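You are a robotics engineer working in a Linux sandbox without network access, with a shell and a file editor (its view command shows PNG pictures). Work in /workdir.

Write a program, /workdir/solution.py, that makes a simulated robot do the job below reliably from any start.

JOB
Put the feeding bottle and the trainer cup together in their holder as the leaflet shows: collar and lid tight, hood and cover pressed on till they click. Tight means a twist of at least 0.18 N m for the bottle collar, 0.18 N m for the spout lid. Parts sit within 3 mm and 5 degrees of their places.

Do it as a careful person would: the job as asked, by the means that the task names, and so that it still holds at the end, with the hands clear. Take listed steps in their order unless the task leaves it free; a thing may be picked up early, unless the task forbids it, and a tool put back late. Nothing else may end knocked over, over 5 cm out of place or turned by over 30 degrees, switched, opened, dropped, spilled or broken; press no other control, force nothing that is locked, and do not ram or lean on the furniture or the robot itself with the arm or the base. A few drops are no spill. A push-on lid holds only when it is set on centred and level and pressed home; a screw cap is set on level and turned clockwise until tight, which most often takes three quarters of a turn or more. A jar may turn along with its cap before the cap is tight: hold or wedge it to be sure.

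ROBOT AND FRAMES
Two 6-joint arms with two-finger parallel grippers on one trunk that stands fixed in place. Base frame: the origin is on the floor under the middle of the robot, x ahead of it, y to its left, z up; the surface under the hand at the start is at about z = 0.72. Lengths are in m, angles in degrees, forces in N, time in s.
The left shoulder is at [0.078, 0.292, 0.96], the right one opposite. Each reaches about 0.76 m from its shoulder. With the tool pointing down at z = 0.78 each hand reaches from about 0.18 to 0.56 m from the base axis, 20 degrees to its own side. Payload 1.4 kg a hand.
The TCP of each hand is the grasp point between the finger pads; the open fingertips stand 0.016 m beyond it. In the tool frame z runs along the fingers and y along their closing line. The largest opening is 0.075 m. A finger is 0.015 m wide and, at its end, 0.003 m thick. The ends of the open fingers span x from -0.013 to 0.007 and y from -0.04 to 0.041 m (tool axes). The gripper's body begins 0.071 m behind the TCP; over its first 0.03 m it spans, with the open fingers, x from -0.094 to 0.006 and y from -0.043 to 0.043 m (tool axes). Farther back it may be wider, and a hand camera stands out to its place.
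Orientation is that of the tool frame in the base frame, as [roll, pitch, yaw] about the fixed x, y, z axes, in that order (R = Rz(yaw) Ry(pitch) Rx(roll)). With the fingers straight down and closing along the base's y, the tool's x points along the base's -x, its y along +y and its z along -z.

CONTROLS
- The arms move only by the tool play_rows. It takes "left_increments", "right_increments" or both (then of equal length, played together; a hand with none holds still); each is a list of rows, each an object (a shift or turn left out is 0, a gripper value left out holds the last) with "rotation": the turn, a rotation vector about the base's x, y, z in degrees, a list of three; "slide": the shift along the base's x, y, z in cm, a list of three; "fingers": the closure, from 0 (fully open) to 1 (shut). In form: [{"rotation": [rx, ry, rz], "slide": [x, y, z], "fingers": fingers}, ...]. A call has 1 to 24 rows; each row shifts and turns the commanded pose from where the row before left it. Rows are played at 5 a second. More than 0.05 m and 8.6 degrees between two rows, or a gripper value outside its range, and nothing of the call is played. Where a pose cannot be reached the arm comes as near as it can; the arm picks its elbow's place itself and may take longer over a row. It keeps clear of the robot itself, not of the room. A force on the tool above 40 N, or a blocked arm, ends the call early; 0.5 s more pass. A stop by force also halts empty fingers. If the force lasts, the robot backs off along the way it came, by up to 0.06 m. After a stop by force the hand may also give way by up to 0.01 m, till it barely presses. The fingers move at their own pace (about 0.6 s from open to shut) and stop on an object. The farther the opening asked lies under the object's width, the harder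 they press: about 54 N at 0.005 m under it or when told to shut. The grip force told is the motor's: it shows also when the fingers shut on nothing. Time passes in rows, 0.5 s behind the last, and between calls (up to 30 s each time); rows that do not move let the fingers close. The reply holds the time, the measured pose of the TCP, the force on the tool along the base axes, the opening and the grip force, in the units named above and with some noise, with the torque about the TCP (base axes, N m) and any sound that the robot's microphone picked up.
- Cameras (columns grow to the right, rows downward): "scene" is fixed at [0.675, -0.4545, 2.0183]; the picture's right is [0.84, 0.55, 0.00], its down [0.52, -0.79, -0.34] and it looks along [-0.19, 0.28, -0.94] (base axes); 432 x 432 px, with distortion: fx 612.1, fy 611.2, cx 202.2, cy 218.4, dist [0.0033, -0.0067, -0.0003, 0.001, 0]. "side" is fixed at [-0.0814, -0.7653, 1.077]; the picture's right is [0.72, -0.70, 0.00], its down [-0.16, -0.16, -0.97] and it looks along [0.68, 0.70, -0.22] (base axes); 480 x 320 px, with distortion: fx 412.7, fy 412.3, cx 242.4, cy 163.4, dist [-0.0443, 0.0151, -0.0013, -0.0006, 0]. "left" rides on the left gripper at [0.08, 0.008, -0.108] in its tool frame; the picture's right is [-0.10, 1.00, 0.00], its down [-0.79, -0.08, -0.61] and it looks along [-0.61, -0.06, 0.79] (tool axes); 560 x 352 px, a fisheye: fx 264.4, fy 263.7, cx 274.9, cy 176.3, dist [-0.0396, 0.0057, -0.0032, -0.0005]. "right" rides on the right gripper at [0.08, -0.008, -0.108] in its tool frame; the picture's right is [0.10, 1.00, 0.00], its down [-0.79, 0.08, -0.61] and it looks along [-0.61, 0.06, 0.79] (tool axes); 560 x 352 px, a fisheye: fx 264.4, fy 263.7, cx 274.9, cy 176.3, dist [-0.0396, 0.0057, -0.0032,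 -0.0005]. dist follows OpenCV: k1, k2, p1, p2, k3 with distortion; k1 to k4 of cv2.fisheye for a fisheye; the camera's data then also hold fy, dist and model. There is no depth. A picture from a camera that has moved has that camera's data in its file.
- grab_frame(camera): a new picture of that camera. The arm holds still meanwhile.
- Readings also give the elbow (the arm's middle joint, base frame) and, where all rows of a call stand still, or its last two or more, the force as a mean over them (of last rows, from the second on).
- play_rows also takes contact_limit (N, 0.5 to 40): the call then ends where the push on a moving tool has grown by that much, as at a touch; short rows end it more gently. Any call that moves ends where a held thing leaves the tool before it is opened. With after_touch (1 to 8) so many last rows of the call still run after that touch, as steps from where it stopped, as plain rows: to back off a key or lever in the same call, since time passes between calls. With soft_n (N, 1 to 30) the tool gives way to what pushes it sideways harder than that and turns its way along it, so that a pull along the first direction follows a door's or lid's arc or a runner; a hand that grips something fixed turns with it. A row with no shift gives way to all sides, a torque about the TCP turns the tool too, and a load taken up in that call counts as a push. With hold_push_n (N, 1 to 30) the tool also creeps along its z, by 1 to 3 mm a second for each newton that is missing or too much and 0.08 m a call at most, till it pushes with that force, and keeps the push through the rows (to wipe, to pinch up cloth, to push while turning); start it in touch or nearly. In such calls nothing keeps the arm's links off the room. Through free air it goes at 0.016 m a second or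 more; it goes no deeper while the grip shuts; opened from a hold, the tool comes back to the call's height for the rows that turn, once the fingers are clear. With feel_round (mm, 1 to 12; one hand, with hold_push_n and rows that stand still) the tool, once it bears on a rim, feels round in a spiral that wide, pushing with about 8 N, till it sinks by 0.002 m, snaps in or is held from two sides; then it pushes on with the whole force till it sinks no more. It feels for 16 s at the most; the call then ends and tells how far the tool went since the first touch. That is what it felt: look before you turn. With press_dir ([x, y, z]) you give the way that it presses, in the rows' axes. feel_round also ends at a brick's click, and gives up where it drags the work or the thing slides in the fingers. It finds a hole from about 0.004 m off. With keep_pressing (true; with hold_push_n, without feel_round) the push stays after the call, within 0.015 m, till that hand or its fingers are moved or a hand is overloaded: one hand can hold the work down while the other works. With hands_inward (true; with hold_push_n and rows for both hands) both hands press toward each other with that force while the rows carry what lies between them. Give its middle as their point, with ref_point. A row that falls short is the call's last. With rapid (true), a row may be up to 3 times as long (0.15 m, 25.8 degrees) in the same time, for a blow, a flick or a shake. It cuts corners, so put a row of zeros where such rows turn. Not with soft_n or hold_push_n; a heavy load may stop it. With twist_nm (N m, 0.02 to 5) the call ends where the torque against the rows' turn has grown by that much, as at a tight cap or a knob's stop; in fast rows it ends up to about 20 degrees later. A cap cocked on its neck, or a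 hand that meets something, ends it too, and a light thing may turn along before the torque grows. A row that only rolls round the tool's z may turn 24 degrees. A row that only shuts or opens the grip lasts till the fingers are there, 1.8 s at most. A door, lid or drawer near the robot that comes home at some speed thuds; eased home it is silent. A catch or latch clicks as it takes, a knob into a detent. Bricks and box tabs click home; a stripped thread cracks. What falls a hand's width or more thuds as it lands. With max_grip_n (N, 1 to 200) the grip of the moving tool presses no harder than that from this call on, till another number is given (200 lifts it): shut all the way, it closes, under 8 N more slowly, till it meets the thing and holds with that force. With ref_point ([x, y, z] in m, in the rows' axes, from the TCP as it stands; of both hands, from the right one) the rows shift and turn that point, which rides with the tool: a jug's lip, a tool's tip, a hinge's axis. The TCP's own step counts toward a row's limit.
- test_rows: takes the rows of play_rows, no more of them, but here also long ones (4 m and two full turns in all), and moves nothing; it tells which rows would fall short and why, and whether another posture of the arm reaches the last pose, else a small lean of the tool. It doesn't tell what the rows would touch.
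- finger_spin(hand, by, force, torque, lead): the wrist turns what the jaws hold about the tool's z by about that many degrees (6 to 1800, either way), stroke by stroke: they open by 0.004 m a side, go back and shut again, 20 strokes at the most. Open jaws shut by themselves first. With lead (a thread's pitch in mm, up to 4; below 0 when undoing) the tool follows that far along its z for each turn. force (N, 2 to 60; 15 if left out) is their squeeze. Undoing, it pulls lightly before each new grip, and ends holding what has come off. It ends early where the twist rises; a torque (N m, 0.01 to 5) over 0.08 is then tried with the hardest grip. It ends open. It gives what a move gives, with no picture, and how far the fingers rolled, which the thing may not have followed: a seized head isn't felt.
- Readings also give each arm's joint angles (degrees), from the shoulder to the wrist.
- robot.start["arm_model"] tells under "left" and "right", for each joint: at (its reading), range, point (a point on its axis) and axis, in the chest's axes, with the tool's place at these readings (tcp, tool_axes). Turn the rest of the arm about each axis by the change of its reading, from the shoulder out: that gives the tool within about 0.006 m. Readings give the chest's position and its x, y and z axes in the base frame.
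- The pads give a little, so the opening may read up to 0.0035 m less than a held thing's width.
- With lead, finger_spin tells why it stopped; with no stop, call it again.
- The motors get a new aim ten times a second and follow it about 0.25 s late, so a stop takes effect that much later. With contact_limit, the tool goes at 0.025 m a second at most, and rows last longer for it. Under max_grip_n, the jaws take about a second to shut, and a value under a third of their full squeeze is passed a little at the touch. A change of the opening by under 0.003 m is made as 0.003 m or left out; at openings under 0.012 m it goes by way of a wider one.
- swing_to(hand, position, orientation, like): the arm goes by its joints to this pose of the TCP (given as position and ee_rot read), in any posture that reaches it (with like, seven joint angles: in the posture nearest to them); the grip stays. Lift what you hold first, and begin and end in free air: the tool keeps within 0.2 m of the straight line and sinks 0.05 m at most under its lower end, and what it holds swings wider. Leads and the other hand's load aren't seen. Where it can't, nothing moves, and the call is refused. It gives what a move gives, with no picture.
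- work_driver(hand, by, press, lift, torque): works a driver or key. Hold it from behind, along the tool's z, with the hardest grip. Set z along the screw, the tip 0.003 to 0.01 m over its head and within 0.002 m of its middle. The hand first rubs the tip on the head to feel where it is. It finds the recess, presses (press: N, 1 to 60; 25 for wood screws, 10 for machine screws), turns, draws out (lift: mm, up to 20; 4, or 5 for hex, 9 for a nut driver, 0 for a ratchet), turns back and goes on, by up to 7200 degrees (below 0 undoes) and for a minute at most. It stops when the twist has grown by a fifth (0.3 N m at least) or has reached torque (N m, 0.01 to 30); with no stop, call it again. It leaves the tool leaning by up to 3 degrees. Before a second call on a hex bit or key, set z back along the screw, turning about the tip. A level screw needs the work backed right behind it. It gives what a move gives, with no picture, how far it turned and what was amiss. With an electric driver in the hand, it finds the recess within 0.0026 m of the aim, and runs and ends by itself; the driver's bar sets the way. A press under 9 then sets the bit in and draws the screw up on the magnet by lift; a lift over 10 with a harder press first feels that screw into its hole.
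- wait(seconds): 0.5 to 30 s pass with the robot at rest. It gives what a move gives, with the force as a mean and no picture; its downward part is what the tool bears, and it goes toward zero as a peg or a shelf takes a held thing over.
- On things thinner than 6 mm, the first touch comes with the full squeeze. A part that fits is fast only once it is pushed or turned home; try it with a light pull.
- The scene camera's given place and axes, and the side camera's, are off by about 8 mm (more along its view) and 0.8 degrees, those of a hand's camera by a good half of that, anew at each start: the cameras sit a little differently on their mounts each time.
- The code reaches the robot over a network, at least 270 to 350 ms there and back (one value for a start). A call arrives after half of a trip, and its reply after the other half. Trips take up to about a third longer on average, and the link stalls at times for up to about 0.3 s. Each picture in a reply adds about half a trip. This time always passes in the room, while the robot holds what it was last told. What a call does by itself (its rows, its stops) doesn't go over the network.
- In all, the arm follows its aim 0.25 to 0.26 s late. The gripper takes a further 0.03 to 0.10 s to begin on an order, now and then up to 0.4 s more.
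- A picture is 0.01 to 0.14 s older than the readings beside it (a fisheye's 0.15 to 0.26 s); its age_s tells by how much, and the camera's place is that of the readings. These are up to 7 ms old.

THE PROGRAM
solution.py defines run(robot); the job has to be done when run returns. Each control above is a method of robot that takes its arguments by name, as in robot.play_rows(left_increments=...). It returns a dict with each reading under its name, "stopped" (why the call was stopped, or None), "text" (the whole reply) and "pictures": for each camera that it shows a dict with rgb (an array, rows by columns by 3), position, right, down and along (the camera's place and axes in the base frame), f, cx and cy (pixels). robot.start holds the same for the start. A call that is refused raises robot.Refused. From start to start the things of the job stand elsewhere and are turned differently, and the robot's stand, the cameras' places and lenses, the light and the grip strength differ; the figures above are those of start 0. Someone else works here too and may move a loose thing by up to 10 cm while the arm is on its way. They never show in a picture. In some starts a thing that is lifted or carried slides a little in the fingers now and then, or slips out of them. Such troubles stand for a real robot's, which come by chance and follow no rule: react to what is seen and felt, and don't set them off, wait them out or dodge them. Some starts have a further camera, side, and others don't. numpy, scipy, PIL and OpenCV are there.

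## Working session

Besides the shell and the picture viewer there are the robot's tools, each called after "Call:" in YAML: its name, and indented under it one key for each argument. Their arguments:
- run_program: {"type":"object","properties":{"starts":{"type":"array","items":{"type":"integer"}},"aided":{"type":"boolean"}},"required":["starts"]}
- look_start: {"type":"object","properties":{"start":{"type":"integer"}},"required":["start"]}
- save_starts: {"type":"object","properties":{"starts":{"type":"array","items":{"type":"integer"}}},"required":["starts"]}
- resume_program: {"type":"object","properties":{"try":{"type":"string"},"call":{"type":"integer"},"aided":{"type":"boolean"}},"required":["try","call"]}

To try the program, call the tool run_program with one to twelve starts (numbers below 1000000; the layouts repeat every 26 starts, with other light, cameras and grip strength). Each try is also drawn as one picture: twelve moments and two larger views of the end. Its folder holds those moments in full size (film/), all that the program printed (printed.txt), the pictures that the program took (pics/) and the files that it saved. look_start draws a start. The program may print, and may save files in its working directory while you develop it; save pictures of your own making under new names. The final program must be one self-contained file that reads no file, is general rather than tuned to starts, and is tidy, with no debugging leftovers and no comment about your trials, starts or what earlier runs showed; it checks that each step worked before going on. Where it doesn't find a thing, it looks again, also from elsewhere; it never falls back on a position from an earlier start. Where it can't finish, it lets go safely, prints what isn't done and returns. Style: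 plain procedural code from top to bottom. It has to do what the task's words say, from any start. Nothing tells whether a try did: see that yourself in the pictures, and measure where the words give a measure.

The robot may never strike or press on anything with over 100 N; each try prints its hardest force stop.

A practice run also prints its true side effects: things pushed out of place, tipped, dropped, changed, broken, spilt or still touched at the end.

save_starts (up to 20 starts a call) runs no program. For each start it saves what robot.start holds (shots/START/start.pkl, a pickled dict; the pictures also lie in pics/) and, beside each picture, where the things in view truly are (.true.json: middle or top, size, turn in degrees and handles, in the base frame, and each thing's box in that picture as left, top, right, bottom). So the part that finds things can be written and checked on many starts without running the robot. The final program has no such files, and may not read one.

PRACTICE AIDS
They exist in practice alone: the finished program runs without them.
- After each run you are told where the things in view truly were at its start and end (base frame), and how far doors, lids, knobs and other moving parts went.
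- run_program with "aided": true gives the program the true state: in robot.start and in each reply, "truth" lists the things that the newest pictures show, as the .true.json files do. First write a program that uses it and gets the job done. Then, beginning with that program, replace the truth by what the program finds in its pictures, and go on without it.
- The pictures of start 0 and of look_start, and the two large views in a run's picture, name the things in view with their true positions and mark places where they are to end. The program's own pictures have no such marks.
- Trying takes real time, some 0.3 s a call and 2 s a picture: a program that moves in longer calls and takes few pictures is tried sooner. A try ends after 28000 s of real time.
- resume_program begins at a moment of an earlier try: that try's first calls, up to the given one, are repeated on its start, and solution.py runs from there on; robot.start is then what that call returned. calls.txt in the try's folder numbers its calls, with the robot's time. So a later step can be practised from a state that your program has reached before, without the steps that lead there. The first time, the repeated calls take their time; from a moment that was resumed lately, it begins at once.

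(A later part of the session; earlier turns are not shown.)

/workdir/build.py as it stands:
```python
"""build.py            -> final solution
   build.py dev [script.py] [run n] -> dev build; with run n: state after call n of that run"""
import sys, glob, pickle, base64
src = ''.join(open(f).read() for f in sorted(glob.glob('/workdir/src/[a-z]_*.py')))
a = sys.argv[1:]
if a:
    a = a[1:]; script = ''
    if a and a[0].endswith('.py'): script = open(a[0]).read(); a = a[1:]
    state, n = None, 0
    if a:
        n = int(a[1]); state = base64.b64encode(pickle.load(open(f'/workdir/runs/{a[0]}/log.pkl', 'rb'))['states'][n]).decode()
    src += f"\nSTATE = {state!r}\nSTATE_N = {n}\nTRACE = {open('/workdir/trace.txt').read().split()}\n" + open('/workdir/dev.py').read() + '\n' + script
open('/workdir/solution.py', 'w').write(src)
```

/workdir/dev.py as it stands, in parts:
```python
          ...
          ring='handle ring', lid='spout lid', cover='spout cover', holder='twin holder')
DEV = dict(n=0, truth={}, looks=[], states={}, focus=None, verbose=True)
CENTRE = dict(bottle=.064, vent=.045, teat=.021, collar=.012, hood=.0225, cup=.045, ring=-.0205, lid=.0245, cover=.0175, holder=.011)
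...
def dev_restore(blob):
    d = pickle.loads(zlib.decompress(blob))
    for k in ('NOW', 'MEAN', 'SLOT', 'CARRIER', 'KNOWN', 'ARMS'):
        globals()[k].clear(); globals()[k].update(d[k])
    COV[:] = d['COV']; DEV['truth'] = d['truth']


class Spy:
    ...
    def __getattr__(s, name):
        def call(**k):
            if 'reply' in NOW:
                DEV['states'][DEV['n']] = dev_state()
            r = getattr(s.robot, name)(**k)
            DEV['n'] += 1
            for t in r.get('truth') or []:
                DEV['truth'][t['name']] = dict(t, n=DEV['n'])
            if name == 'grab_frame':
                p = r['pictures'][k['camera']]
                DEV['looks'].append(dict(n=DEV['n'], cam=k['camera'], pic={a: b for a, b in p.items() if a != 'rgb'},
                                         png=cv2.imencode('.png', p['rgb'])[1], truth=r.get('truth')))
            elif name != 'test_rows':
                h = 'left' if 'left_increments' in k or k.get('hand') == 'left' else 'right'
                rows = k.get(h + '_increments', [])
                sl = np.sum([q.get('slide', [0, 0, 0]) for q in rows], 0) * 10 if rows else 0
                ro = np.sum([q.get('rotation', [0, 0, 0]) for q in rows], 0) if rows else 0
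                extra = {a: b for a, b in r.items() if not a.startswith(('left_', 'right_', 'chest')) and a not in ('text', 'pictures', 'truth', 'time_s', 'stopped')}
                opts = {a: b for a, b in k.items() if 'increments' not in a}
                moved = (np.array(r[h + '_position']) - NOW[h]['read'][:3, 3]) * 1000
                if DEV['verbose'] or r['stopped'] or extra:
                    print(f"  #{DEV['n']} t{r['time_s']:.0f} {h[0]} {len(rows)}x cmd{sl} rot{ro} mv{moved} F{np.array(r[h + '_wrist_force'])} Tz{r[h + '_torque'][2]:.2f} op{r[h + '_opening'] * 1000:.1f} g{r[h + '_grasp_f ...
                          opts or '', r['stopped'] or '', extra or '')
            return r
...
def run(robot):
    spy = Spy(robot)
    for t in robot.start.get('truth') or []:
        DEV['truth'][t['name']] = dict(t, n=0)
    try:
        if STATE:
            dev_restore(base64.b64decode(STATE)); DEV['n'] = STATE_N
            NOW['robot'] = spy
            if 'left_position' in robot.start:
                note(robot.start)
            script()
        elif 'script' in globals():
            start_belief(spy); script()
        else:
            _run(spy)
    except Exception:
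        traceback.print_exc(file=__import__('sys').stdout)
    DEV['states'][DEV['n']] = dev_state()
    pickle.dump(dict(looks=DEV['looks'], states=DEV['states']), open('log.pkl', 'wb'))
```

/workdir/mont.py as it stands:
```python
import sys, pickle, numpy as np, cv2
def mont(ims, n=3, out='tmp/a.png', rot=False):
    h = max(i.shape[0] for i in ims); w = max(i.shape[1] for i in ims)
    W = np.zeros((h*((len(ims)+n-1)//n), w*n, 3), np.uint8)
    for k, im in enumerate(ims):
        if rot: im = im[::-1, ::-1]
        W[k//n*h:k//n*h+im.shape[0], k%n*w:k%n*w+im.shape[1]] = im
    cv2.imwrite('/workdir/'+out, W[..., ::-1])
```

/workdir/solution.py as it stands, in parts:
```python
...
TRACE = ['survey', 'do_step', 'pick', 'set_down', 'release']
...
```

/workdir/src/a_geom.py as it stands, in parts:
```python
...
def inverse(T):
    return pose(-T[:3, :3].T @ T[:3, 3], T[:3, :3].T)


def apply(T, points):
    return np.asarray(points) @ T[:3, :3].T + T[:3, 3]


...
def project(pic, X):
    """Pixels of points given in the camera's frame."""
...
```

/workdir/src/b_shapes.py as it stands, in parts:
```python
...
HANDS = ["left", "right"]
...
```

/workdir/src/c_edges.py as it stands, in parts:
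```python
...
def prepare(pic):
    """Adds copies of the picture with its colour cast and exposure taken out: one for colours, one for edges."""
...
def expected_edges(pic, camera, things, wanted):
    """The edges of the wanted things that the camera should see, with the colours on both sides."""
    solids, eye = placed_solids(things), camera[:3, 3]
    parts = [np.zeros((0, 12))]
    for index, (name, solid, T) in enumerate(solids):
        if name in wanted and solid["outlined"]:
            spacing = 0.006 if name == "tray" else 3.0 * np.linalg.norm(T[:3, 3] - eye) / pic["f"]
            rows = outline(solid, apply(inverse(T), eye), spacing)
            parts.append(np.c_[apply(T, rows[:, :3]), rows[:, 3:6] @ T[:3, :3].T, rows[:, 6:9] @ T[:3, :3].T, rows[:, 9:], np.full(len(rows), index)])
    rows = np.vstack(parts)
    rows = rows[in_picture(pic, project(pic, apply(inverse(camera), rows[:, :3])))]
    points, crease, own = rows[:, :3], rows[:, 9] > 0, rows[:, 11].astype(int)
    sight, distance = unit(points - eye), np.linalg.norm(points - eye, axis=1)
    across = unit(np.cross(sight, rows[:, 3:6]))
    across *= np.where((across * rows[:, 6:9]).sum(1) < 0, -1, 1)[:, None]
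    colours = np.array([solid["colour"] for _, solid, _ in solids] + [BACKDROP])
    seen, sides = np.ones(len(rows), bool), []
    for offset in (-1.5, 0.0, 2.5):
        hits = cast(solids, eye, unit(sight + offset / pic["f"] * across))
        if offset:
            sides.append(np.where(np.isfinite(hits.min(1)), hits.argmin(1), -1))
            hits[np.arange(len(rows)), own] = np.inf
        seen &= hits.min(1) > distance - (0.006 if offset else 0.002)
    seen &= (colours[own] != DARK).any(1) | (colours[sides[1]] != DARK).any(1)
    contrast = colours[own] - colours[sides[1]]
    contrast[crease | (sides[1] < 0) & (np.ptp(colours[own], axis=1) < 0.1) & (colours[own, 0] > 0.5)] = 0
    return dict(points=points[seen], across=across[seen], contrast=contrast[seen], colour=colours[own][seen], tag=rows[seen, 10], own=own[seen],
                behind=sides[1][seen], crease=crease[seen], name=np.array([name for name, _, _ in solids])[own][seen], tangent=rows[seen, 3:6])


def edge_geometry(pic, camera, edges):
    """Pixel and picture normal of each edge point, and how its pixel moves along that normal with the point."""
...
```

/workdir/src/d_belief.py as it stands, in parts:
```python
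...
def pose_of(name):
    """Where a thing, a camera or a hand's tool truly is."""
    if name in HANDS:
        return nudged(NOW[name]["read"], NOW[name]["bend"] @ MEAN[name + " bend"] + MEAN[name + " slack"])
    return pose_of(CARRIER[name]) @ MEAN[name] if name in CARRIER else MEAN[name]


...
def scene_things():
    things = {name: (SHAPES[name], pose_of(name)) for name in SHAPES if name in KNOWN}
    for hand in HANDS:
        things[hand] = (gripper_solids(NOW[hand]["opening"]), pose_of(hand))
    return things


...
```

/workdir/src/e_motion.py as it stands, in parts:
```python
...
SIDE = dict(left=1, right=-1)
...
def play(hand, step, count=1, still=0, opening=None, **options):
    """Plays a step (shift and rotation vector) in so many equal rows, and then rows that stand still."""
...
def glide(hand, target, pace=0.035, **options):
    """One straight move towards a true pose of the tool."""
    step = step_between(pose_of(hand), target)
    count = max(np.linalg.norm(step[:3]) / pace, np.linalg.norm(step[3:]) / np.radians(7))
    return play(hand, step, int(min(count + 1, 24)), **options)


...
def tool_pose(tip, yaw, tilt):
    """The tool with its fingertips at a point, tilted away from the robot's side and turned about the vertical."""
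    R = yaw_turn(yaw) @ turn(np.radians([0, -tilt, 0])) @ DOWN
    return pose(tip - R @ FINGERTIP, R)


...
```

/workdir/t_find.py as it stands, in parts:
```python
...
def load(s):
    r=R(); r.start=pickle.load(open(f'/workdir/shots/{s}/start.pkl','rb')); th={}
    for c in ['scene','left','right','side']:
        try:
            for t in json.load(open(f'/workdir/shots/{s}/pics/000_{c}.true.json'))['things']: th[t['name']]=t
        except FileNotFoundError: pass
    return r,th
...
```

```bash
cd /workdir; sed -i "s/if not a.startswith(('left_', 'right_', 'chest'))/if not a.startswith(('left_', 'right_', 'chest', 'left joints', 'right joints'))/" dev.py; sed -e 's/ *{"[a-z]* joints allow.*//' -e 's/ok:[a-z,]* //' runs/008_start0/printed.txt | cut -c1-150 | head -230
```

```text
== #0 survey
  #1 t2 l 9x cmd[-74.2 268.4  35.3] rot[  0.4 -10.3   0.1] mv[-75.7 268.9  30.8] F[ 0.9 -1.7 -1.3] Tz0.02 op75.0 g0
  #2 t4 l 1x cmd[ 1.5 -0.5  4.5] rot[-0.3 -1.2 -0.2] mv[ 1.9 -1.3  3.9] F[-0.5 -1.1 -1.2] Tz0.01 op75.0 g0
  #3 t6 r 9x cmd[ -23.4 -307.7   35.1] rot[ -0.5 -10.2  -0.4] mv[ -25.9 -306.3   33.4] F[-1.9  1.9 -1.2] Tz-0.06 op75.0 g0
 #4 fit scene bad:
  #5 t10 l 11x cmd[  86.2 -342.6  -34.8] rot[ 0.2 -4.9  0.6] mv[  85.1 -340.7  -29. ] F[-4.1  3.5 -1. ] Tz-0.04 op75.0 g0
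  #6 t11 l 1x cmd[ 1.1 -1.9 -5.8] rot[0.7 1.  0.5] mv[ 2.3 -1.5 -6.6] F[-2.9  1.8 -1.7] Tz-0.05 op75.0 g0
 #7 fit left bad:
 #7 fit left bad:
 #7 fit left bad:
  #8 t16 l 4x cmd[43.7 65.5  1.9] rot[  1.6   0.9 -27. ] mv[42.  63.2  2.7] F[-4.1  2.9 -1.9] Tz0.02 op75.0 g0
 #9 fit left bad:
 #9 fit left bad:
 #9 fit left bad:
  #10 t21 l 10x cmd[-129.4  285.9   33.1] rot[-0.3  5.9 25. ] mv[-127.9  284.4   30.5] F[-3.3 -2.4 -1.7] Tz0.09 op75.0 g0
  #11 t22 l 1x cmd[-4.6 -1.1  6.4] rot[-0.4 -0.8  0.1] mv[-3.2 -0.3  1.5] F[ 1.2 -0.4 -2. ] Tz0.02 op75.0 g0
  #12 t23 l 1x cmd[-1.4 -0.8  4.9] rot[ 0.1 -0.9 -0.1] mv[-0.7  0.   7.1] F[ 0.4 -0.5 -0.4] Tz0.01 op75.0 g0
  #13 t26 r 9x cmd[103.6 276.2 -33.9] rot[ 0.4 -5.1  0.4] mv[ 99.4 273.7 -35.3] F[-3.  -1.6 -0.3] Tz0.08 op75.0 g0
  #14 t26 r 1x cmd[4.2 2.5 1.4] rot[-0.5 -0.4 -0.7] mv[6.3 1.9 2.4] F[-3.3 -1.5 -2. ] Tz0.05 op75.0 g0
 #15 fit right bad:
 #15 fit right bad:
 #15 fit right bad:
  #16 t30 r 4x cmd[ 27.6 -59.3  -0.8] rot[-1.   1.8 25.8] mv[ 28.6 -56.7   1.9] F[-0.1  0.8 -0.1] Tz-0.03 op75.0 g0
 #17 fit right bad:
 #17 fit right bad:
 #17 fit right bad:
  #18 t34 r 8x cmd[-133.9 -218.9   32.1] rot[  0.5   5.5 -24.8] mv[-131.1 -219.9   27.6] F[-0.4  1.2 -1.2] Tz0.00 op75.0 g0
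  #19 t35 r 1x cmd[-1.7  2.1  7.1] rot[-0.  -1.3  0.4] mv[-1.3  1.6  7. ] F[ 1.4 -0.3  0.3] Tz-0.07 op75.0 g0
bottle bottle true[ 82. 148.   0.] yaw-90.0 tilt0 err[-0.5  0.8  0.3] lean0.2
vent vent true[102.  30.   0.] yaw-90.0 tilt0 err[-0.   0.3 -0.2] lean1.0
teat teat true[-20. 145.   0.] yaw-90.0 tilt0 err[-0.3  0.  -0.9] lean0.6
collar collar true[-20. 228.   0.] yaw-90.0 tilt0 err[-0.6  0.4  0. ] lean0.4
hood hood true[ 82.  232.   -0.5] yaw-90.0 tilt0 err[-0.3  0.9  0.3] lean0.3
cup cup true[  86. -135.    0.] yaw-90.0 tilt0 err[ 0.8  0.6 -0.3] lean0.2
ring ring true[  70.  -228.    54.5] yaw0.0 tilt0 err[1.1 0.4 0.7] lean0.5
lid lid true[ -20.  -148.    -0.5] yaw-90.0 tilt0 err[0.6 0.1 0.5] lean0.3
cover cover true[ -38.  -235.    -0.5] yaw-90.0 tilt0 err[0.1 0.6 1.2] lean0.6
== #19 do_step bottle
bottle left 22 -15.0 -15.0
== #19 pick bottle left 22 -15.0
  #20 t39 l 12x cmd[ 241.2 -304.8  -89.2] rot[ -1.8 -11.1 -14.9] mv[ 238.6 -303.1  -80.7] F[-6.4  1.6 -1.7] Tz-0.03 op72.0 g0
  #21 t40 l 1x cmd[  4.1   1.1 -15.8] rot[1.6 1.  0.7] mv[  4.5   0.5 -17.1] F[-5.2  1.6 -1.3] Tz0.02 op72.0 g0
  #22 t42 l 3x cmd[0. 0. 0.] rot[0. 0. 0.] mv[0.5 0.2 0.2] F[-4.2  1.8 -0.8] Tz-0.03 op72.0 g0 {'max_grip_n': 200}
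 #23 fit left bad:
       bottle true[ 82. 148.   0.] yaw-90.0 tilt0 err[-0.1  0.5  0.3] lean0.1 on None
  #24 t44 l 1x cmd[-1.2 -3.3  3.8] rot[ 0.1 -0.7 -0.1] mv[-0.3 -1.7  1.2] F[ 4.4 -0.2  0. ] Tz-0.06 op72.0 g0
  #25 t45 l 1x cmd[-0.7 -1.2  2.1] rot[-0.3 -0.3 -0.2] mv[-0.3 -1.2 -2.4] F[-0.7  0.1 -1.4] Tz-0.05 op72.0 g0
  #26 t46 l 1x cmd[-0.4 -0.2  4. ] rot[-0.2 -0.3 -0.1] mv[-0.4 -0.8  0.8] F[ 5.5 -1.4 -0.2] Tz-0.04 op72.0 g0
  #27 t48 l 5x cmd[ -0.1   0.6 -55.8] rot[-0.2 -0.2 -0.1] mv[  2.   -0.9 -39. ] F[-0.1  1.5  2.2] Tz-0.04 op72.0 g0
 #28 fit left bad:
       bottle true[ 82. 148.   0.] yaw-90.0 tilt0 err[-0.1  0.3  0.3] lean0.1 on None
  #29 t50 l 3x cmd[ -2.3   0.8 -22.9] rot[0.5 1.6 0. ] mv[ -2.6   0.9 -22.9] F[ 0.2 -0.2  0.4] Tz0.02 op72.0 g0
 #30 fit left bad:
       bottle true[ 82. 148.   0.] yaw-90.0 tilt0 err[-0.1  0.2  0.3] lean0.1 on None
  #31 t53 l 3x cmd[0. 0. 0.] rot[0. 0. 0.] mv[-0.2 -0.1 -5.3] F[-0.4  0.   0.7] Tz-0.02 op49.8 g21 {'max_grip_n': 25}
 #32 fit left bad:
       bottle true[ 82. 148.   0.] yaw-90.0 tilt0 err[-0.2  0.2  0.4] lean0.3 on left
  #33 t56 l 3x cmd[ 0.  0. 20.] rot[0. 0. 0.] mv[-7.   2.7  4.3] F[-0.6  1.  -1.2] Tz0.00 op49.8 g21
 #34 fit left bad:
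       bottle true[ 74. 151.   3.] yaw-90.0 tilt2 err[-0.6  0.4  0.9] lean1.7 on left
== #34 set_down bottle left -15.000129262609049
  #35 t58 l 2x cmd[ 0.  0. 36.] rot[0. 0. 0.] mv[ 1.6 -0.2 33.6] F[-0.5  0.9 -2.2] Tz-0.02 op49.8 g21
  #36 t59 l 4x cmd[-75.3 -97.5   2.2] rot[ -1.   -1.6 -15. ] mv[-72.  -98.    6.8] F[ 2.1 -0.2 -1. ] Tz0.00 op49.8 g21
  #37 t60 l 1x cmd[ -2.5   1.9 -10.2] rot[ 0.4  0.2 -0.3] mv[-3.2  1.6 -9.3] F[ 1.8 -1.1 -0.6] Tz0.02 op49.8 g22
 #38 fit left bad:
       bottle true[ 0. 51. 34.] yaw-105.0 tilt0 err[0.2 0.8 1.2] lean1.0 on left
  #39 t62 l 1x cmd[ 0.3  0.1 -8.1] rot[ 0.2  1.  -0.2] mv[ 0.1 -0.1 -1.1] F[-0.7  0.4  0.4] Tz0.00 op49.8 g21
  #40 t63 l 1x cmd[ 0.2  0.1 -5.6] rot[0.2 0.8 0.3] mv[-0.3  0.7 -3.7] F[-3.4  2.3 -0.1] Tz0.00 op49.8 g22
  #41 t64 l 1x cmd[ 0.4 -0.4 -2.7] rot[0.  0.4 0.2] mv[ 0.6  0.4 -2.7] F[-4.3  2.7  0. ] Tz0.04 op49.8 g21
 #42 fit left bad:
       bottle true[-1. 51. 27.] yaw-105.0 tilt1 err[0.7 0.7 1. ] lean0.7 on left
  #43 t66 l 1x cmd[ 0.6  0.3 -0.9] rot[0.  0.7 0.4] mv[ 0.5 -2.  -0.1] F[-0.6  1.3 -0.1] Tz-0.03 op49.8 g21
  #44 t67 l 1x cmd[ 0.1  1.8 -0.7] rot[0.2 0.2 0.2] mv[-0.7  1.  -1. ] F[-0.8 -0.4 -1. ] Tz0.00 op49.8 g21
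  #45 t68 l 1x cmd[0.6 1.  0.1] rot[ 0.  -0.1  0.2] mv[ 0.3  0.4 -0.2] F[-2.5  1.4 -0.7] Tz0.01 op49.8 g21
  #46 t69 l 1x cmd[0.4 0.7 0.3] rot[ 0.  -0.1  0.1] mv[ 0.7  0.5 -0.2] F[-5.8  4.  -0.6] Tz0.04 op49.8 g21
  #47 t71 l 4x cmd[ -0.3   0.3 -18.4] rot[ 0.  -0.1  0.1] mv[  1.9  -0.8 -11.8] F[-0.4  0.1  1.2] Tz0.00 op49.8 g21
 #48 fit left bad:
       bottle true[ 1. 50. 14.] yaw-105.0 tilt2 err[1.2 0.4 0.5] lean0.9 on left
  #49 t74 l 5x cmd[ -1.8   1.4 -12.4] rot[0.4 0.8 0. ] mv[-0.8  0.7 -8.6] F[-3.1  1.9  2.3] Tz-0.02 op49.8 g22
 #50 fit left bad:
       bottle true[ 1. 51.  6.] yaw-105.0 tilt2 err[ 0.9 -0.2  0.2] lean1.1 on left
== #50 release bottle left
  #51 t76 l 3x cmd[0. 0. 0.] rot[0. 0. 0.] mv[ 0.1  0.4 -2.7] F[-0.1 -0.7  0.7] Tz0.00 op71.7 g0 {'max_grip_n': 200}
 #52 fit left bad:
       bottle true[-1. 52.  5.] yaw-105.0 tilt0 err[ 1.6 -0.2  0.7] lean3.0 on holder
  #53 t79 l 4x cmd[ 0.  0. 30.] rot[0. 0. 0.] mv[-6.2  4.7  8.4] F[-0.3 -1.2 -1.3] Tz-0.03 op71.7 g0
 #54 fit left bad:
       bottle true[-1. 52.  5.] yaw-105.0 tilt0 err[ 1.7 -0.2  0.7] lean3.3 on holder
== #54 do_step vent
vent left 38 -45.0 15.0
== #54 pick vent left 38 -45.0
  #55 t81 l 3x cmd[ 0.  0. 72.] rot[0. 0. 0.] mv[ 2.7 -0.9 74.8] F[-2.7  1.9 -2. ] Tz-0.04 op71.7 g0
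  #56 t82 l 1x cmd[-3.3  0.5 -3.5] rot[ 0.3  0.1 -0.2] mv[-0.8 -0.9  0.6] F[ 3.6 -2.3 -0.6] Tz-0.02 op71.7 g0
  #57 t83 l 1x cmd[-2.5  1.4 -4.1] rot[ 0.4  0.2 -0.3] mv[-3.   1.3 -2.5] F[ 3.2 -2.5  1.1] Tz-0.03 op71.7 g0
  #58 t85 l 4x cmd[105.1 -22.2  -1.6] rot[-12.3 -16.5 -15.3] mv[ 99.9 -21.6   4. ] F[-5.7  2.1 -1.6] Tz0.09 op36.9 g0
  #59 t86 l 1x cmd[ 5.1 -1.9 -7.8] rot[-0.2  0.6 -0.1] mv[ 7.  -3.2 -6.9] F[-5.8  2.8 -0.8] Tz0.06 op36.9 g0
  #60 t87 l 2x cmd[ -1.9   1.3 -51. ] rot[0.2 0.4 0. ] mv[  1.8  -1.  -44.3] F[ 0.7 -0.4  1.4] Tz0.03 op36.9 g0
  #61 t88 l 1x cmd[-3.6  2.2 -6.8] rot[0.6 1.  0. ] mv[-2.7  1.6 -6.4] F[-3.7  1.6  0.3] Tz0.04 op36.9 g0
  #62 t90 l 3x cmd[0. 0. 0.] rot[0. 0. 0.] mv[0.  0.1 0.1] F[-1.6  1.   1. ] Tz0.03 op36.9 g0 {'max_grip_n': 200}
 #63 fit left bad:bottle
       vent true[102.  30.   0.] yaw-90.0 tilt0 err[-0.  -0.1  0.3] lean1.3 on None
       bottle true[-1. 52.  5.] yaw-105.0 tilt0 err[ 1.6 -0.2  0.7] lean3.3 on holder
  #64 t92 l 1x cmd[-0.4  2.3 -0.4] rot[0.1 0.3 0.1] mv[-2.1  2.8 -3. ] F[-3.   0.9  0.6] Tz0.01 op36.9 g0
  #65 t93 l 1x cmd[ 1.3 -0.5  2.1] rot[-0.3 -0.5 -0. ] mv[0.9 0.3 0.5] F[-1.2  0.1  1. ] Tz0.02 op36.9 g0
  #66 t94 l 1x cmd[ 0.6 -0.7  1.7] rot[-0.1 -0.4 -0. ] mv[ 0.2 -0.7  0.1] F[-3.4  1.9  0.1] Tz-0.01 op36.9 g0
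  #67 t95 l 2x cmd[  0.5  -0.2 -18.4] rot[-0.1 -0.3 -0.1] mv[  4.1  -1.6 -11.4] F[-0.3 -0.5  1. ] Tz0.05 op36.9 g0
 #68 fit left bad:
       vent true[102.  30.   0.] yaw-90.0 tilt0 err[ 0.  -0.   0.3] lean1.3 on None
       bottle true[-1. 52.  5.] yaw-105.0 tilt0 err[ 1.4 -0.1  0.4] lean2.8 on holder
  #69 t97 l 2x cmd[ -3.3   1.5 -13.3] rot[0.1 0.4 0.1] mv[ -3.8   1.8 -14.1] F[ 0.  -0.1  0.7] Tz0.00 op36.9 g0
  #70 t98 l 1x cmd[ 0.4 -0.4  0.7] rot[0.1 0.2 0. ] mv[-0.9  0.5 -1.7] F[-2.4  1.5  0.5] Tz0.02 op36.9 g0
  #71 t99 l 1x cmd[ 1.1 -0.9  2. ] rot[-0.1  0.  -0.1] mv[-0.5  0.2 -0.9] F[-2.9  2.  -0.1] Tz-0.01 op36.9 g0
  #72 t100 l 1x cmd[ 1.4 -1.   2.8] rot[-0.2 -0.2  0. ] mv[ 1.4 -0.7  2.4] F[-3.1  1.8  0.1] Tz0.04 op36.9 g0
  #73 t101 l 1x cmd[ 0.3 -0.5  0.9] rot[-0.  -0.1  0. ] mv[ 1.  -0.4  1.3] F[-1.1  1.1  0.1] Tz0.04 op36.9 g0
 #74 fit left bad:bottle
       vent true[102.  30.   0.] yaw-90.0 tilt0 err[-0.1  0.   0.3] lean1.3 on None
       bottle true[-1. 52.  5.] yaw-105.0 tilt0 err[ 1.3 -0.1  0.4] lean2.8 on holder
  #75 t106 l 3x cmd[0. 0. 0.] rot[0. 0. 0.] mv[ 0.   0.1 -0.1] F[-0.6  0.8 -0.2] Tz-0.02 op15.3 g16 {'max_grip_n': 20}
 #76 fit left bad:bottle
       vent true[103.  30.   1.] yaw-90.0 tilt0 err[-0.  -0.5 -0.9] lean1.1 on left
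       bottle true[-1. 52.  5.] yaw-105.0 tilt0 err[ 1.3 -0.1  0.4] lean2.8 on holder
  #77 t109 l 5x cmd[ 0.  0. 45.] rot[0. 0. 0.] mv[-3.2  1.9 27.8] F[ 3.3 -1.6 -2. ] Tz0.02 op15.3 g16
 #78 fit left bad:
       vent true[101.  31.  27.] yaw-90.0 tilt2 err[-2.1  1.8  0.4] lean0.6 on left
       bottle true[-1. 52.  5.] yaw-105.0 tilt0 err[ 1.3 -0.1  0.3] lean2.6 on holder
== #78 set_down vent left 15.007650071693412
  #79 t112 l 4x cmd[  0.   0. 132.] rot[0. 0. 0.] mv[  3.6  -1.6 153.2] F[-2.8  1.6 -0.6] Tz0.04 op15.3 g16
  #80 t112 l 1x cmd[ -4.5   1.5 -21.8] rot[1.6 2.6 0. ] mv[ -5.1   2.5 -23.6] F[ 2.1 -1.6  1.3] Tz0.03 op15.3 g16
  #81 t114 l 3x cmd[-98.4  16.    2.1] rot[ 0.   0.1 15. ] mv[-99.9  15.2 -12. ] F[ 3.9 -1.6  0.3] Tz-0.04 op15.3 g16
  #82 t115 l 1x cmd[ 2.2  1.1 13.8] rot[-0.2 -1.8  0.1] mv[1.3 1.7 8.8] F[-1.1 -0.3 -2.9] Tz0.02 op15.3 g16
  #83 t116 l 1x cmd[ 0.9 -0.6 -8.5] rot[-0.  -0.8 -0.2] mv[ 2.9 -2.5  1.2] F[ 2.9 -1.1  0.9] Tz0.03 op15.3 g16
  #84 t117 l 1x cmd[-1.9  1.8 -9.9] rot[ 0.8  0.8 -0.2] mv[-1.3  2.4 -7.1] F[ 1.5 -3.   2. ] Tz0.00 op15.3 g16
 #85 fit left bad:
       vent true[  3.  50. 148.] yaw-75.0 tilt2 err[-0.2  0.5 -0.4] lean2.5 on left
       bottle true[-1. 52.  5.] yaw-105.0 tilt0 err[1.5 0.  0.3] lean2.6 on holder
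  #86 t119 l 2x cmd[ 0.3  0.3 -9.3] rot[ 1.2  2.2 -0.1] mv[-1.   0.6 -6.3] F[-4.   4.6 -1.6] Tz0.00 op15.3 g16
  #87 t120 l 1x cmd[ 0.8 -0.3 -2.3] rot[-0.2  0.6  0.1] mv[ 0.9  0.7 -2.5] F[-2.3  1.5 -1.5] Tz0.00 op15.3 g17
 #88 fit left bad:
       vent true[  1.  52. 139.] yaw-75.0 tilt1 err[ 0.5  0.1 -0.6] lean0.8 on left
       bottle true[-1. 52.  5.] yaw-105.0 tilt0 err[1.5 0.1 0.4] lean2.5 on holder
  #89 t123 l 7x cmd[  0.3  -0.2 -63.4] rot[-0.1  0.8  0.2] mv[  2.1  -2.6 -58.4] F[ 1.6 -2.   1.7] Tz0.05 op15.3 g17
  #90 t125 l 1x cmd[-2.   1.4 -4. ] rot[0.4 0.3 0.2] mv[-2.9  0.7 -6.6] F[0.  0.2 0.3] Tz0.04 op15.3 g16
  #91 t126 l 1x cmd[0.3 0.8 1.3] rot[ 0.  -0.2  0. ] mv[ 0.4  1.3 -0.1] F[-0.7  0.  -0.7] Tz0.00 op15.3 g16
  #92 t128 l 1x cmd[-0.  -0.2  1.4] rot[ 0.1 -0.2  0. ] mv[ 0.7  0.5 -0.3] F[-2.1  1.6  0.4] Tz-0.04 op15.3 g16
  #93 t129 l 1x cmd[-0.6 -0.6  1.6] rot[-0.  -0.2 -0.2] mv[-0.2  0.5  0. ] F[ 2.1 -1.9  0.7] Tz-0.04 op15.3 g16
  #94 t130 l 1x cmd[-0.5 -1.   1.6] rot[-0.1 -0.2 -0.2] mv[-1.3 -1.7  0. ] F[ 1.6 -0.4 -0.8] Tz0.07 op15.3 g16
 #95 fit left bad:
       vent true[ 1. 53. 73.] yaw-75.0 tilt1 err[ 0.3 -0.1 -0.8] lean0.3 on left
       bottle true[-1. 52.  5.] yaw-105.0 tilt0 err[ 1.5 -0.   0.4] lean2.5 on holder
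  #96 t132 l 1x cmd[-0.1 -0.9  2.6] rot[-0.3  0.1 -0. ] mv[0.6 1.2 0.2] F[ 3.  -1.2  0.4] Tz-0.03 op15.3 g16
  #97 t133 l 1x cmd[-0.5 -1.6  1.9] rot[-0.2  0.1 -0.1] mv[-0.9 -1.3 -0.3] F[ 0.   0.4 -0.6] Tz0.04 op15.3 g16
  #98 t134 l 1x cmd[ 0.2 -0.6  2.2] rot[-0.2  0.1 -0. ] mv[-1.5  1.2  0.2] F[-2.6  2.9 -2.1] Tz0.01 op15.3 g16
  #99 t135 l 1x cmd[ 1.4 -1.5  2. ] rot[-0.3 -0.4 -0.1] mv[ 0.  -0.8  1. ] F[ 1.4 -0.8 -0.8] Tz-0.01 op15.3 g16
  #100 t136 l 1x cmd[ 1.5 -0.8  1.2] rot[-0.1 -0.4 -0. ] mv[ 2.2 -2.4  2.8] F[-0.4  0.9 -0.8] Tz-0.01 op15.3 g16
  #101 t137 l 1x cmd[-0.2  1.1 -1.1] rot[ 0.1 -0.   0. ] mv[0.4 0.4 0.4] F[ 1.4 -1.1 -0.1] Tz0.00 op15.3 g16
  #102 t139 l 4x cmd[ -0.7   1.  -17.8] rot[ 0.1  0.1 -0. ] mv[ 0.9 -1.3 -8.9] F[ 3.5 -2.6  0.7] Tz0.02 op15.3 g16
 #103 fit left bad:
       vent true[ 2. 50. 68.] yaw-75.0 tilt0 err[ 1.3 -0.4 -1.2] lean1.3 on left
       bottle true[-1. 52.  5.] yaw-105.0 tilt0 err[ 1.5 -0.1  0.4] lean2.5 on holder
  #104 t141 l 5x cmd[ -1.2   1.4 -13.7] rot[0.7 1.1 0.1] mv[ 1.3  0.  -7.4] F[-2.1  1.6  1.2] Tz-0.02 op15.3 g16
 #105 fit left bad:
       vent true[ 4. 48. 62.] yaw-75.0 tilt0 err[ 1.   0.4 -0.8] lean1.9 on left
       bottle true[ 0. 51.  5.] yaw-105.0 tilt1 err[0.8 0.7 0.4] lean2.6 on holder
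== #105 release vent left
  #106 t144 l 3x cmd[0. 0. 0.] rot[0. 0. 0.] mv[-1.   1.  -3.2] F[-1.7  1.2 -0.2] Tz0.00 op37.2 g0 {'max_grip_n': 200}
 #107 fit left bad:
       vent true[-1. 52. 55.] yaw-75.0 tilt0 err[ 0.6 -0.5  0.2] lean2.2 on bottle
       bottle true[-1. 52.  5.] yaw-105.0 tilt0 err[ 1.7 -0.1  0.4] lean2.6 on holder
  #108 t146 l 4x cmd[ 0.  0. 30.] rot[0. 0. 0.] mv[-3.8  3.  12.4] F[ 3.  -1.7 -1.6] Tz0.03 op37.2 g0
 #109 fit left bad:
       vent true[-1. 52. 55.] yaw-75.0 tilt0 err[ 0.3 -0.2  0.4] lean2.0 on bottle
       bottle true[-1. 52.  5.] yaw-105.0 tilt0 err[ 1.7 -0.1  0.4] lean2.7 on holder
== #109 do_step teat
teat left 22 0.0 -30.0
== #109 pick teat left 22 0.0
  #110 t149 l 1x cmd[ 0.   0.  16.7] rot[0. 0. 0.] mv[ 0.6 -1.  17.8] F[-2.1  1.3 -0.7] Tz-0.02 op37.2 g0
  #111 t150 l 5x cmd[-15.8  88.7  -1.2] rot[ 3.4  8.6 29.9] mv[-12.8  83.9   6.3] F[ 2.3 -1.  -0.4] Tz-0.06 op47.4 g0
  #112 t152 l 1x cmd[-3.9  4.9 -7. ] rot[1.  1.  0.8] mv[-5.3  5.1 -4.7] F[ 2.6 -2.4  0.3] Tz-0.04 op47.4 g0
  #113 t153 l 4x cmd[   1.3   -0.2 -110.2] rot[ 0.  -0.1 -0.1] mv[   1.4    0.4 -102.7] F[-0.1  0.9  1.3] Tz0.01 op47.4 g0
  #114 t154 l 1x cmd[-0.4 -0.4 -8. ] rot[ 0.4  0.5 -0.3] mv[ -1.1   0.  -10.1] F[-3.   1.9  0.5] Tz0.04 op47.4 g0
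  #115 t156 l 3x cmd[0. 0. 0.] rot[0. 0. 0.] mv[ 0.4  0.7 -0.1] F[-0.7  1.   0.7] Tz0.03 op47.4 g0 {'max_grip_n': 200}
 #116 fit left bad:
       teat true[-20. 145.   0.] yaw-90.0 tilt0 err[ 0.7  0.2 -0.5] lean0.0 on None
       vent true[-1. 52. 55.] yaw-75.0 tilt0 err[ 0.6 -0.3  0. ] lean1.9 on bottle
  #117 t158 l 1x cmd[ 0.4 -1.3  2.1] rot[ 0.2  0.2 -0.1] mv[-0.8 -0.3  0. ] F[ 0.3  1.  -0.5] Tz-0.02 op47.4 g0
  #118 t159 l 1x cmd[ 1.  -0.8  1.7] rot[ 0.1  0.1 -0. ] mv[ 0.  -0.2  0.9] F[-2.2  0.9  0.4] Tz0.01 op47.4 g0
  #119 t160 l 5x cmd[  1.2  -0.8 -48.2] rot[-0.1 -0.3 -0. ] mv[  5.7  -3.6 -42.6] F[0.4 0.1 2.3] Tz0.04 op47.4 g0
 #120 fit left bad:
       teat true[-20. 145.   0.] yaw-90.0 tilt0 err[ 0.9  0.2 -0.5] lean0.0 on None
       vent true[-1. 52. 55.] yaw-75.0 tilt0 err[ 0.5 -0.4 -0. ] lean1.9 on bottle
  #121 t162 l 2x cmd[ -5.3   1.6 -11.6] rot[ 0.2  0.2 -0.1] mv[ -4.9   1.9 -11.9] F[-0.1  0.9 -0.7] Tz-0.01 op47.4 g0
 #122 fit left bad:
       teat true[-20. 145.   0.] yaw-90.0 tilt0 err[ 0.9  0.1 -0.5] lean0.0 on None
       vent true[-1. 52. 55.] yaw-75.0 tilt0 err[ 0.3 -0.5 -0.1] lean1.9 on bottle
  #123 t167 l 3x cmd[0. 0. 0.] rot[0. 0. 0.] mv[-0.3  0.7 -1.8] F[-1.2  1.7  3.5] Tz0.00 op20.4 g11 {'max_grip_n': 10}
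 #124 fit left bad:
       teat true[-20. 146.   0.] yaw-90.0 tilt0 err[ 1.4 -2.6 -0.6] lean0.0 on left
       vent true[-1. 52. 55.] yaw-75.0 tilt0 err[ 0.3 -0.4 -0.1] lean1.9 on bottle
  #125 t169 l 3x cmd[ 0.  0. 20.] rot[0. 0. 0.] mv[-5.6  3.1  8.3] F[ 0.9 -0.9 -1.6] Tz0.00 op20.1 g10
 #126 fit left bad:
       teat true[-26. 149.   8.] yaw-90.0 tilt1 err[ 1.4 -2.5 -1.5] lean1.8 on left
       vent true[-1. 52. 55.] yaw-75.0 tilt0 err[ 0.2 -0.4 -0.1] lean1.9 on bottle
== #126 set_down teat left -30.000163370532157
  #127 t172 l 5x cmd[  0.   0. 168.] rot[0. 0. 0.] mv[  0.3   0.7 165.7] F[-1.5  1.2 -2.6] Tz0.03 op20.1 g10
  #128 t174 l 5x cmd[ 26.2 -92.3   2.4] rot[ -1.9  -1.6 -29.9] mv[ 29.4 -91.5  15.3] F[-4.5  3.8 -1.7] Tz0.04 op20.1 g10
  #129 t175 l 1x cmd[ -2.3  -0.5 -13.5] rot[ 0.5  1.5 -0.8] mv[ -1.3  -0.7 -11.5] F[-1.2  2.2  0. ] Tz0.04 op20.1 g11
  #130 t176 l 1x cmd[ -1.    0.2 -19. ] rot[-0.2  0.2  0.1] mv[ -0.3  -1.8 -16.7] F[-1.   0.8  1.3] Tz0.06 op20.1 g9
 #131 fit left bad:
       teat true[  1.  53. 160.] yaw-120.0 tilt1 err[-2.7 -0.5  0.4] lean4.1 on left
       vent true[-1. 52. 55.] yaw-75.0 tilt0 err[ 0.2 -0.2 -0.1] lean1.9 on bottle
  #132 t178 l 2x cmd[ -0.1  -0.1 -10.7] rot[ 4.1 -0.   0.2] mv[ -1.7   0.1 -13.4] F[-3.3  2.8 -1.7] Tz-0.05 op20.1 g10
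  #133 t179 l 1x cmd[1.4 0.1 2.3] rot[ 0.5 -0.4  0.2] mv[ 0.6 -0.4  0.6] F[-2.6  1.8 -1.2] Tz-0.03 op20.1 g10
  #134 t180 l 1x cmd[0.9 0.4 1.8] rot[-0.1 -0.1  0.2] mv[ 0.2 -0.1  0.9] F[-4.1  4.3 -1.6] Tz-0.02 op20.1 g10
  #135 t181 l 1x cmd[0.8 0.5 1.1] rot[-0.1 -0.1  0.2] mv[0.5 0.1 0.4] F[-0.1  0.9 -0.2] Tz-0.02 op20.1 g10
  #136 t182 l 1x cmd[0.4 0.4 0.8] rot[-0.1  0.  -0. ] mv[ 0.2  0.3 -0.3] F[-0.3  0.9 -0.2] Tz-0.01 op20.1 g11
  #137 t183 l 1x cmd[0.2 0.2 1. ] rot[-0.1  0.  -0. ] mv[0.2 1.3 0.2] F[-5.2  3.2 -1. ] Tz0.06 op20.1 g10
 #138 fit left bad:
       teat true[  0.  53. 148.] yaw-121.0 tilt3 err[-3.7 -0.1  0.7] lean2.2 on left
       vent true[-1. 52. 55.] yaw-75.0 tilt0 err[ 0.2 -0.1 -0. ] lean1.9 on bottle
  #139 t185 l 1x cmd[ 1.8 -0.4  0.9] rot[1.8 1.3 0.1] mv[ 1.5 -1.8  4.9] F[-3.5  3.  -1. ] Tz-0.02 op20.1 g11
  #140 t186 l 1x cmd[ 0.2  1.1 -3.2] rot[0.4 0.3 0.1] mv[ 0.   1.1 -3.5] F[-6.4  4.4 -0.8] Tz0.05 op20.1 g10
  #141 t188 l 3x cmd[  0.2   0.2 -10.4] rot[-0.2 -0.  -0. ] mv[ 4.9 -2.8 -2.4] F[ 1.7 -1.   3.7] Tz-0.03 op20.1 g10
 #142 fit left bad:
       teat true[  7.  50. 147.] yaw-120.0 tilt4 err[-5.2  1.1  0.4] lean2.3 on left
       vent true[ 1. 50. 56.] yaw-75.0 tilt1 err[-0.7  0.9 -1. ] lean1.9 on bottle
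  #143 t190 l 5x cmd[ -2.6   0.4 -13.9] rot[ 1.3  1.9 -0.1] mv[ 0.5 -1.  -0.7] F[-4.4  3.1  5.3] Tz-0.02 op20.1 g10
 #144 fit left bad:
       teat true[  8.  50. 147.] yaw-120.0 tilt4 err[-5.8  0.4  0.7] lean2.7 on left
       vent true[ 1. 50. 56.] yaw-75.0 tilt1 err[ 0.1  0.1 -1. ] lean1.8 on bottle
== #144 release teat left
```

View /workdir/runs/008_start0/film.png

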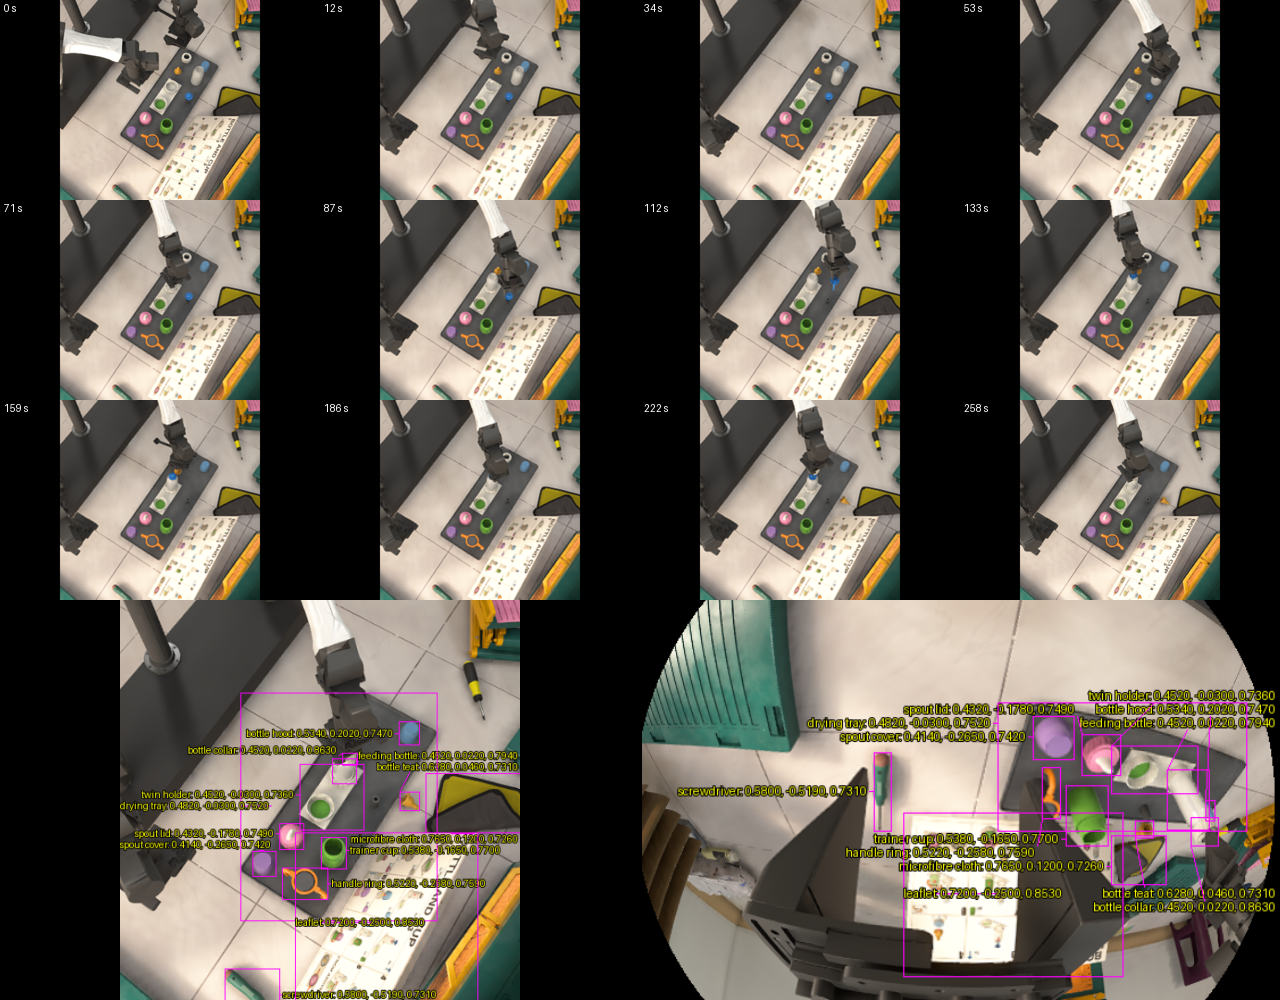

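```bash
cd /workdir; head -5 runs/008_start0/calls.txt | cut -c1-400; ls -la runs/008_start0/log.pkl; cat > devlib.py <<'EOF'
import glob, pickle, zlib, sys, re, json, time
for f in sorted(glob.glob('/workdir/src/[a-z]_*.py')): exec(compile(open(f).read(), f, 'exec'))
STATE=None; TRACE=[]
exec(open('/workdir/dev.py').read())
np.set_printoptions(suppress=True, linewidth=220, precision=2)
from mont import mont
def load_run(run):
    return pickle.load(open(glob.glob(f'/workdir/runs/{run}*/log.pkl')[0], 'rb'))
def pic_at(L, n):
    e = next(e for e in L['looks'] if e['n'] == n)
    return prepare(dict(e['pic'], rgb=cv2.imdecode(e['png'], 1), name=e['cam']))
def overlay(pic, k=2):
    im = cv2.resize(pic['rgb'], None, fx=k, fy=k, interpolation=cv2.INTER_CUBIC)
    cam = pose_of(pic['name']+' camera'); th = scene_things()
    e = expected_edges(pic, cam, th, [n for n in th if n not in HANDS or n == pic['name']])
    if len(e['points']):
        uv, n, g = edge_geometry(pic, cam, e)
        for p, c in zip(uv, e['contrast']):
            q = (p+.5)*k-.5
            cv2.circle(im, (int(q[0]*16), int(q[1]*16)), 14, (255,0,0) if np.linalg.norm(c) > .12 else (255,255,0), -1, cv2.LINE_AA, 4)
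    return im
def crop(im, pic, name, k, half=70):
    uv = (project(pic, apply(inverse(pose_of(pic['name']+' camera')), apply(pose_of(name), (0,0,CENTRE.get(name,0)))))*k).astype(int)
    im = np.pad(im, ((half*k,)*2, (half*k,)*2, (0,0)))
    uv = np.clip(uv, 0, np.array(im.shape[1::-1])-2*half*k)
    return im[uv[1]:uv[1]+2*half*k, uv[0]:uv[0]+2*half*k]
EOF
cat > show.py <<'EOF'
# show.py run name half k n1 n2 ... : crops with the belief after each look
from devlib import *
L = load_run(sys.argv[1]); name = sys.argv[2]; half, k = int(sys.argv[3]), int(sys.argv[4]); ims = []
for n in map(int, sys.argv[5:]):
    dev_restore(L['states'][abs(n)]); pic = pic_at(L, abs(n))
    im = overlay(pic, k) if n > 0 else cv2.resize(pic['rgb'], None, fx=k, fy=k, interpolation=cv2.INTER_CUBIC)
    im = crop(im, pic, name, k, half) if half else im
    im = np.ascontiguousarray(im[::-1, ::-1] if pic['name'] != 'scene' else im)
    cv2.putText(im, str(n), (5, 18), 0, .6, (255,255,255), 2); ims.append(im)
mont(ims, max(1, 1700//ims[0].shape[1]))
EOF
python3 show.py 008 teat 70 3 122 124 126 131 138 142 -124 -138
```

```text
1 2.5 s play_rows
2 3.5 s play_rows
3 6.2 s play_rows
4 6.5 s grab_frame
5 10.2 s play_rows
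-rw-r--r-- 1 agent agent 38190539 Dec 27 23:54 runs/008_start0/log.pkl
```

View /workdir/tmp/a.png

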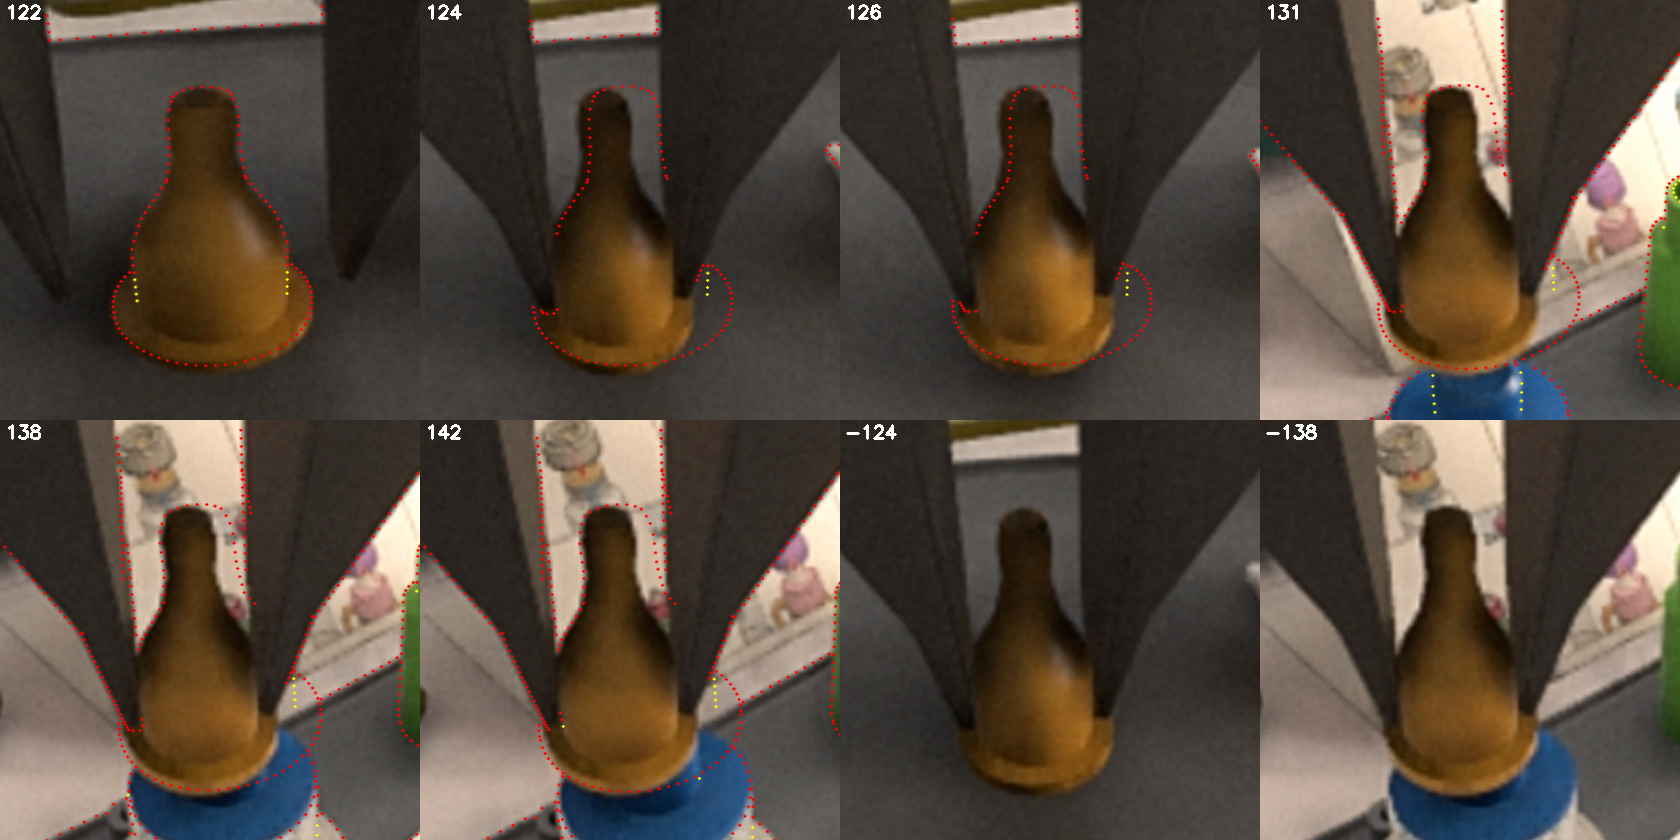

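```bash
cd /workdir; python3 - <<'EOF'
s=open('dev.py').read()
s=s.replace("looks=[], states={},","looks=[], calls=[], states={},")
s=s.replace("""            DEV['n'] += 1
""","""            DEV['n'] += 1
            DEV['calls'].append(dict(n=DEV['n'], name=name, args=k, reply={a: b for a, b in r.items() if a != 'pictures'}))
""")
s=s.replace("dict(looks=DEV['looks'], states","dict(calls=DEV['calls'], start={a: b for a, b in robot.start.items() if a != 'pictures'}, looks=DEV['looks'], states")
open('dev.py','w').write(s)
EOF
cat > s2.py <<'EOF'
def script():
    DEV['verbose'] = False
    H = np.array(DEV['truth']['feeding bottle']['centre']) - [.082, .148, 0]; H[2] = 0
    rnd = np.random.default_rng(1)
    for hand in HANDS:
        glide(hand, tool_pose(np.array([0.29, 0.42 * SIDE[hand], 0.96]), 0, 10))
    for hand in HANDS:
        s = SIDE[hand]
        for p, yaw, tilt in (((0, .052, .92), -25, 25), ((.08, .15, .92), -10, 35)):
            glide(hand, tool_pose(H + np.array(p) * [1, s, 1], yaw * s, tilt))
            for ax, size in ((2, .004), (0, .003), (1, .003), (5, .02)):
                for sg in [1] * 7 + [-1] * 9 + [1] * 2:
                    play(hand, np.eye(6)[ax] * size * sg)
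            for i in range(14):
                v = rnd.normal(size=6) * [.012, .012, .008, .03, .03, .05]
                n = rnd.choice([1, 2, 6])
                play(hand, v, n, still=rnd.choice([0, 3]))
                play(hand, np.zeros(6))
                play(hand, -v, n)
        glide(hand, tool_pose(np.array([0.29, 0.42 * SIDE[hand], 0.96]), 0, 10))
EOF
python3 build.py dev s2.py
```

```text
(no output)
```

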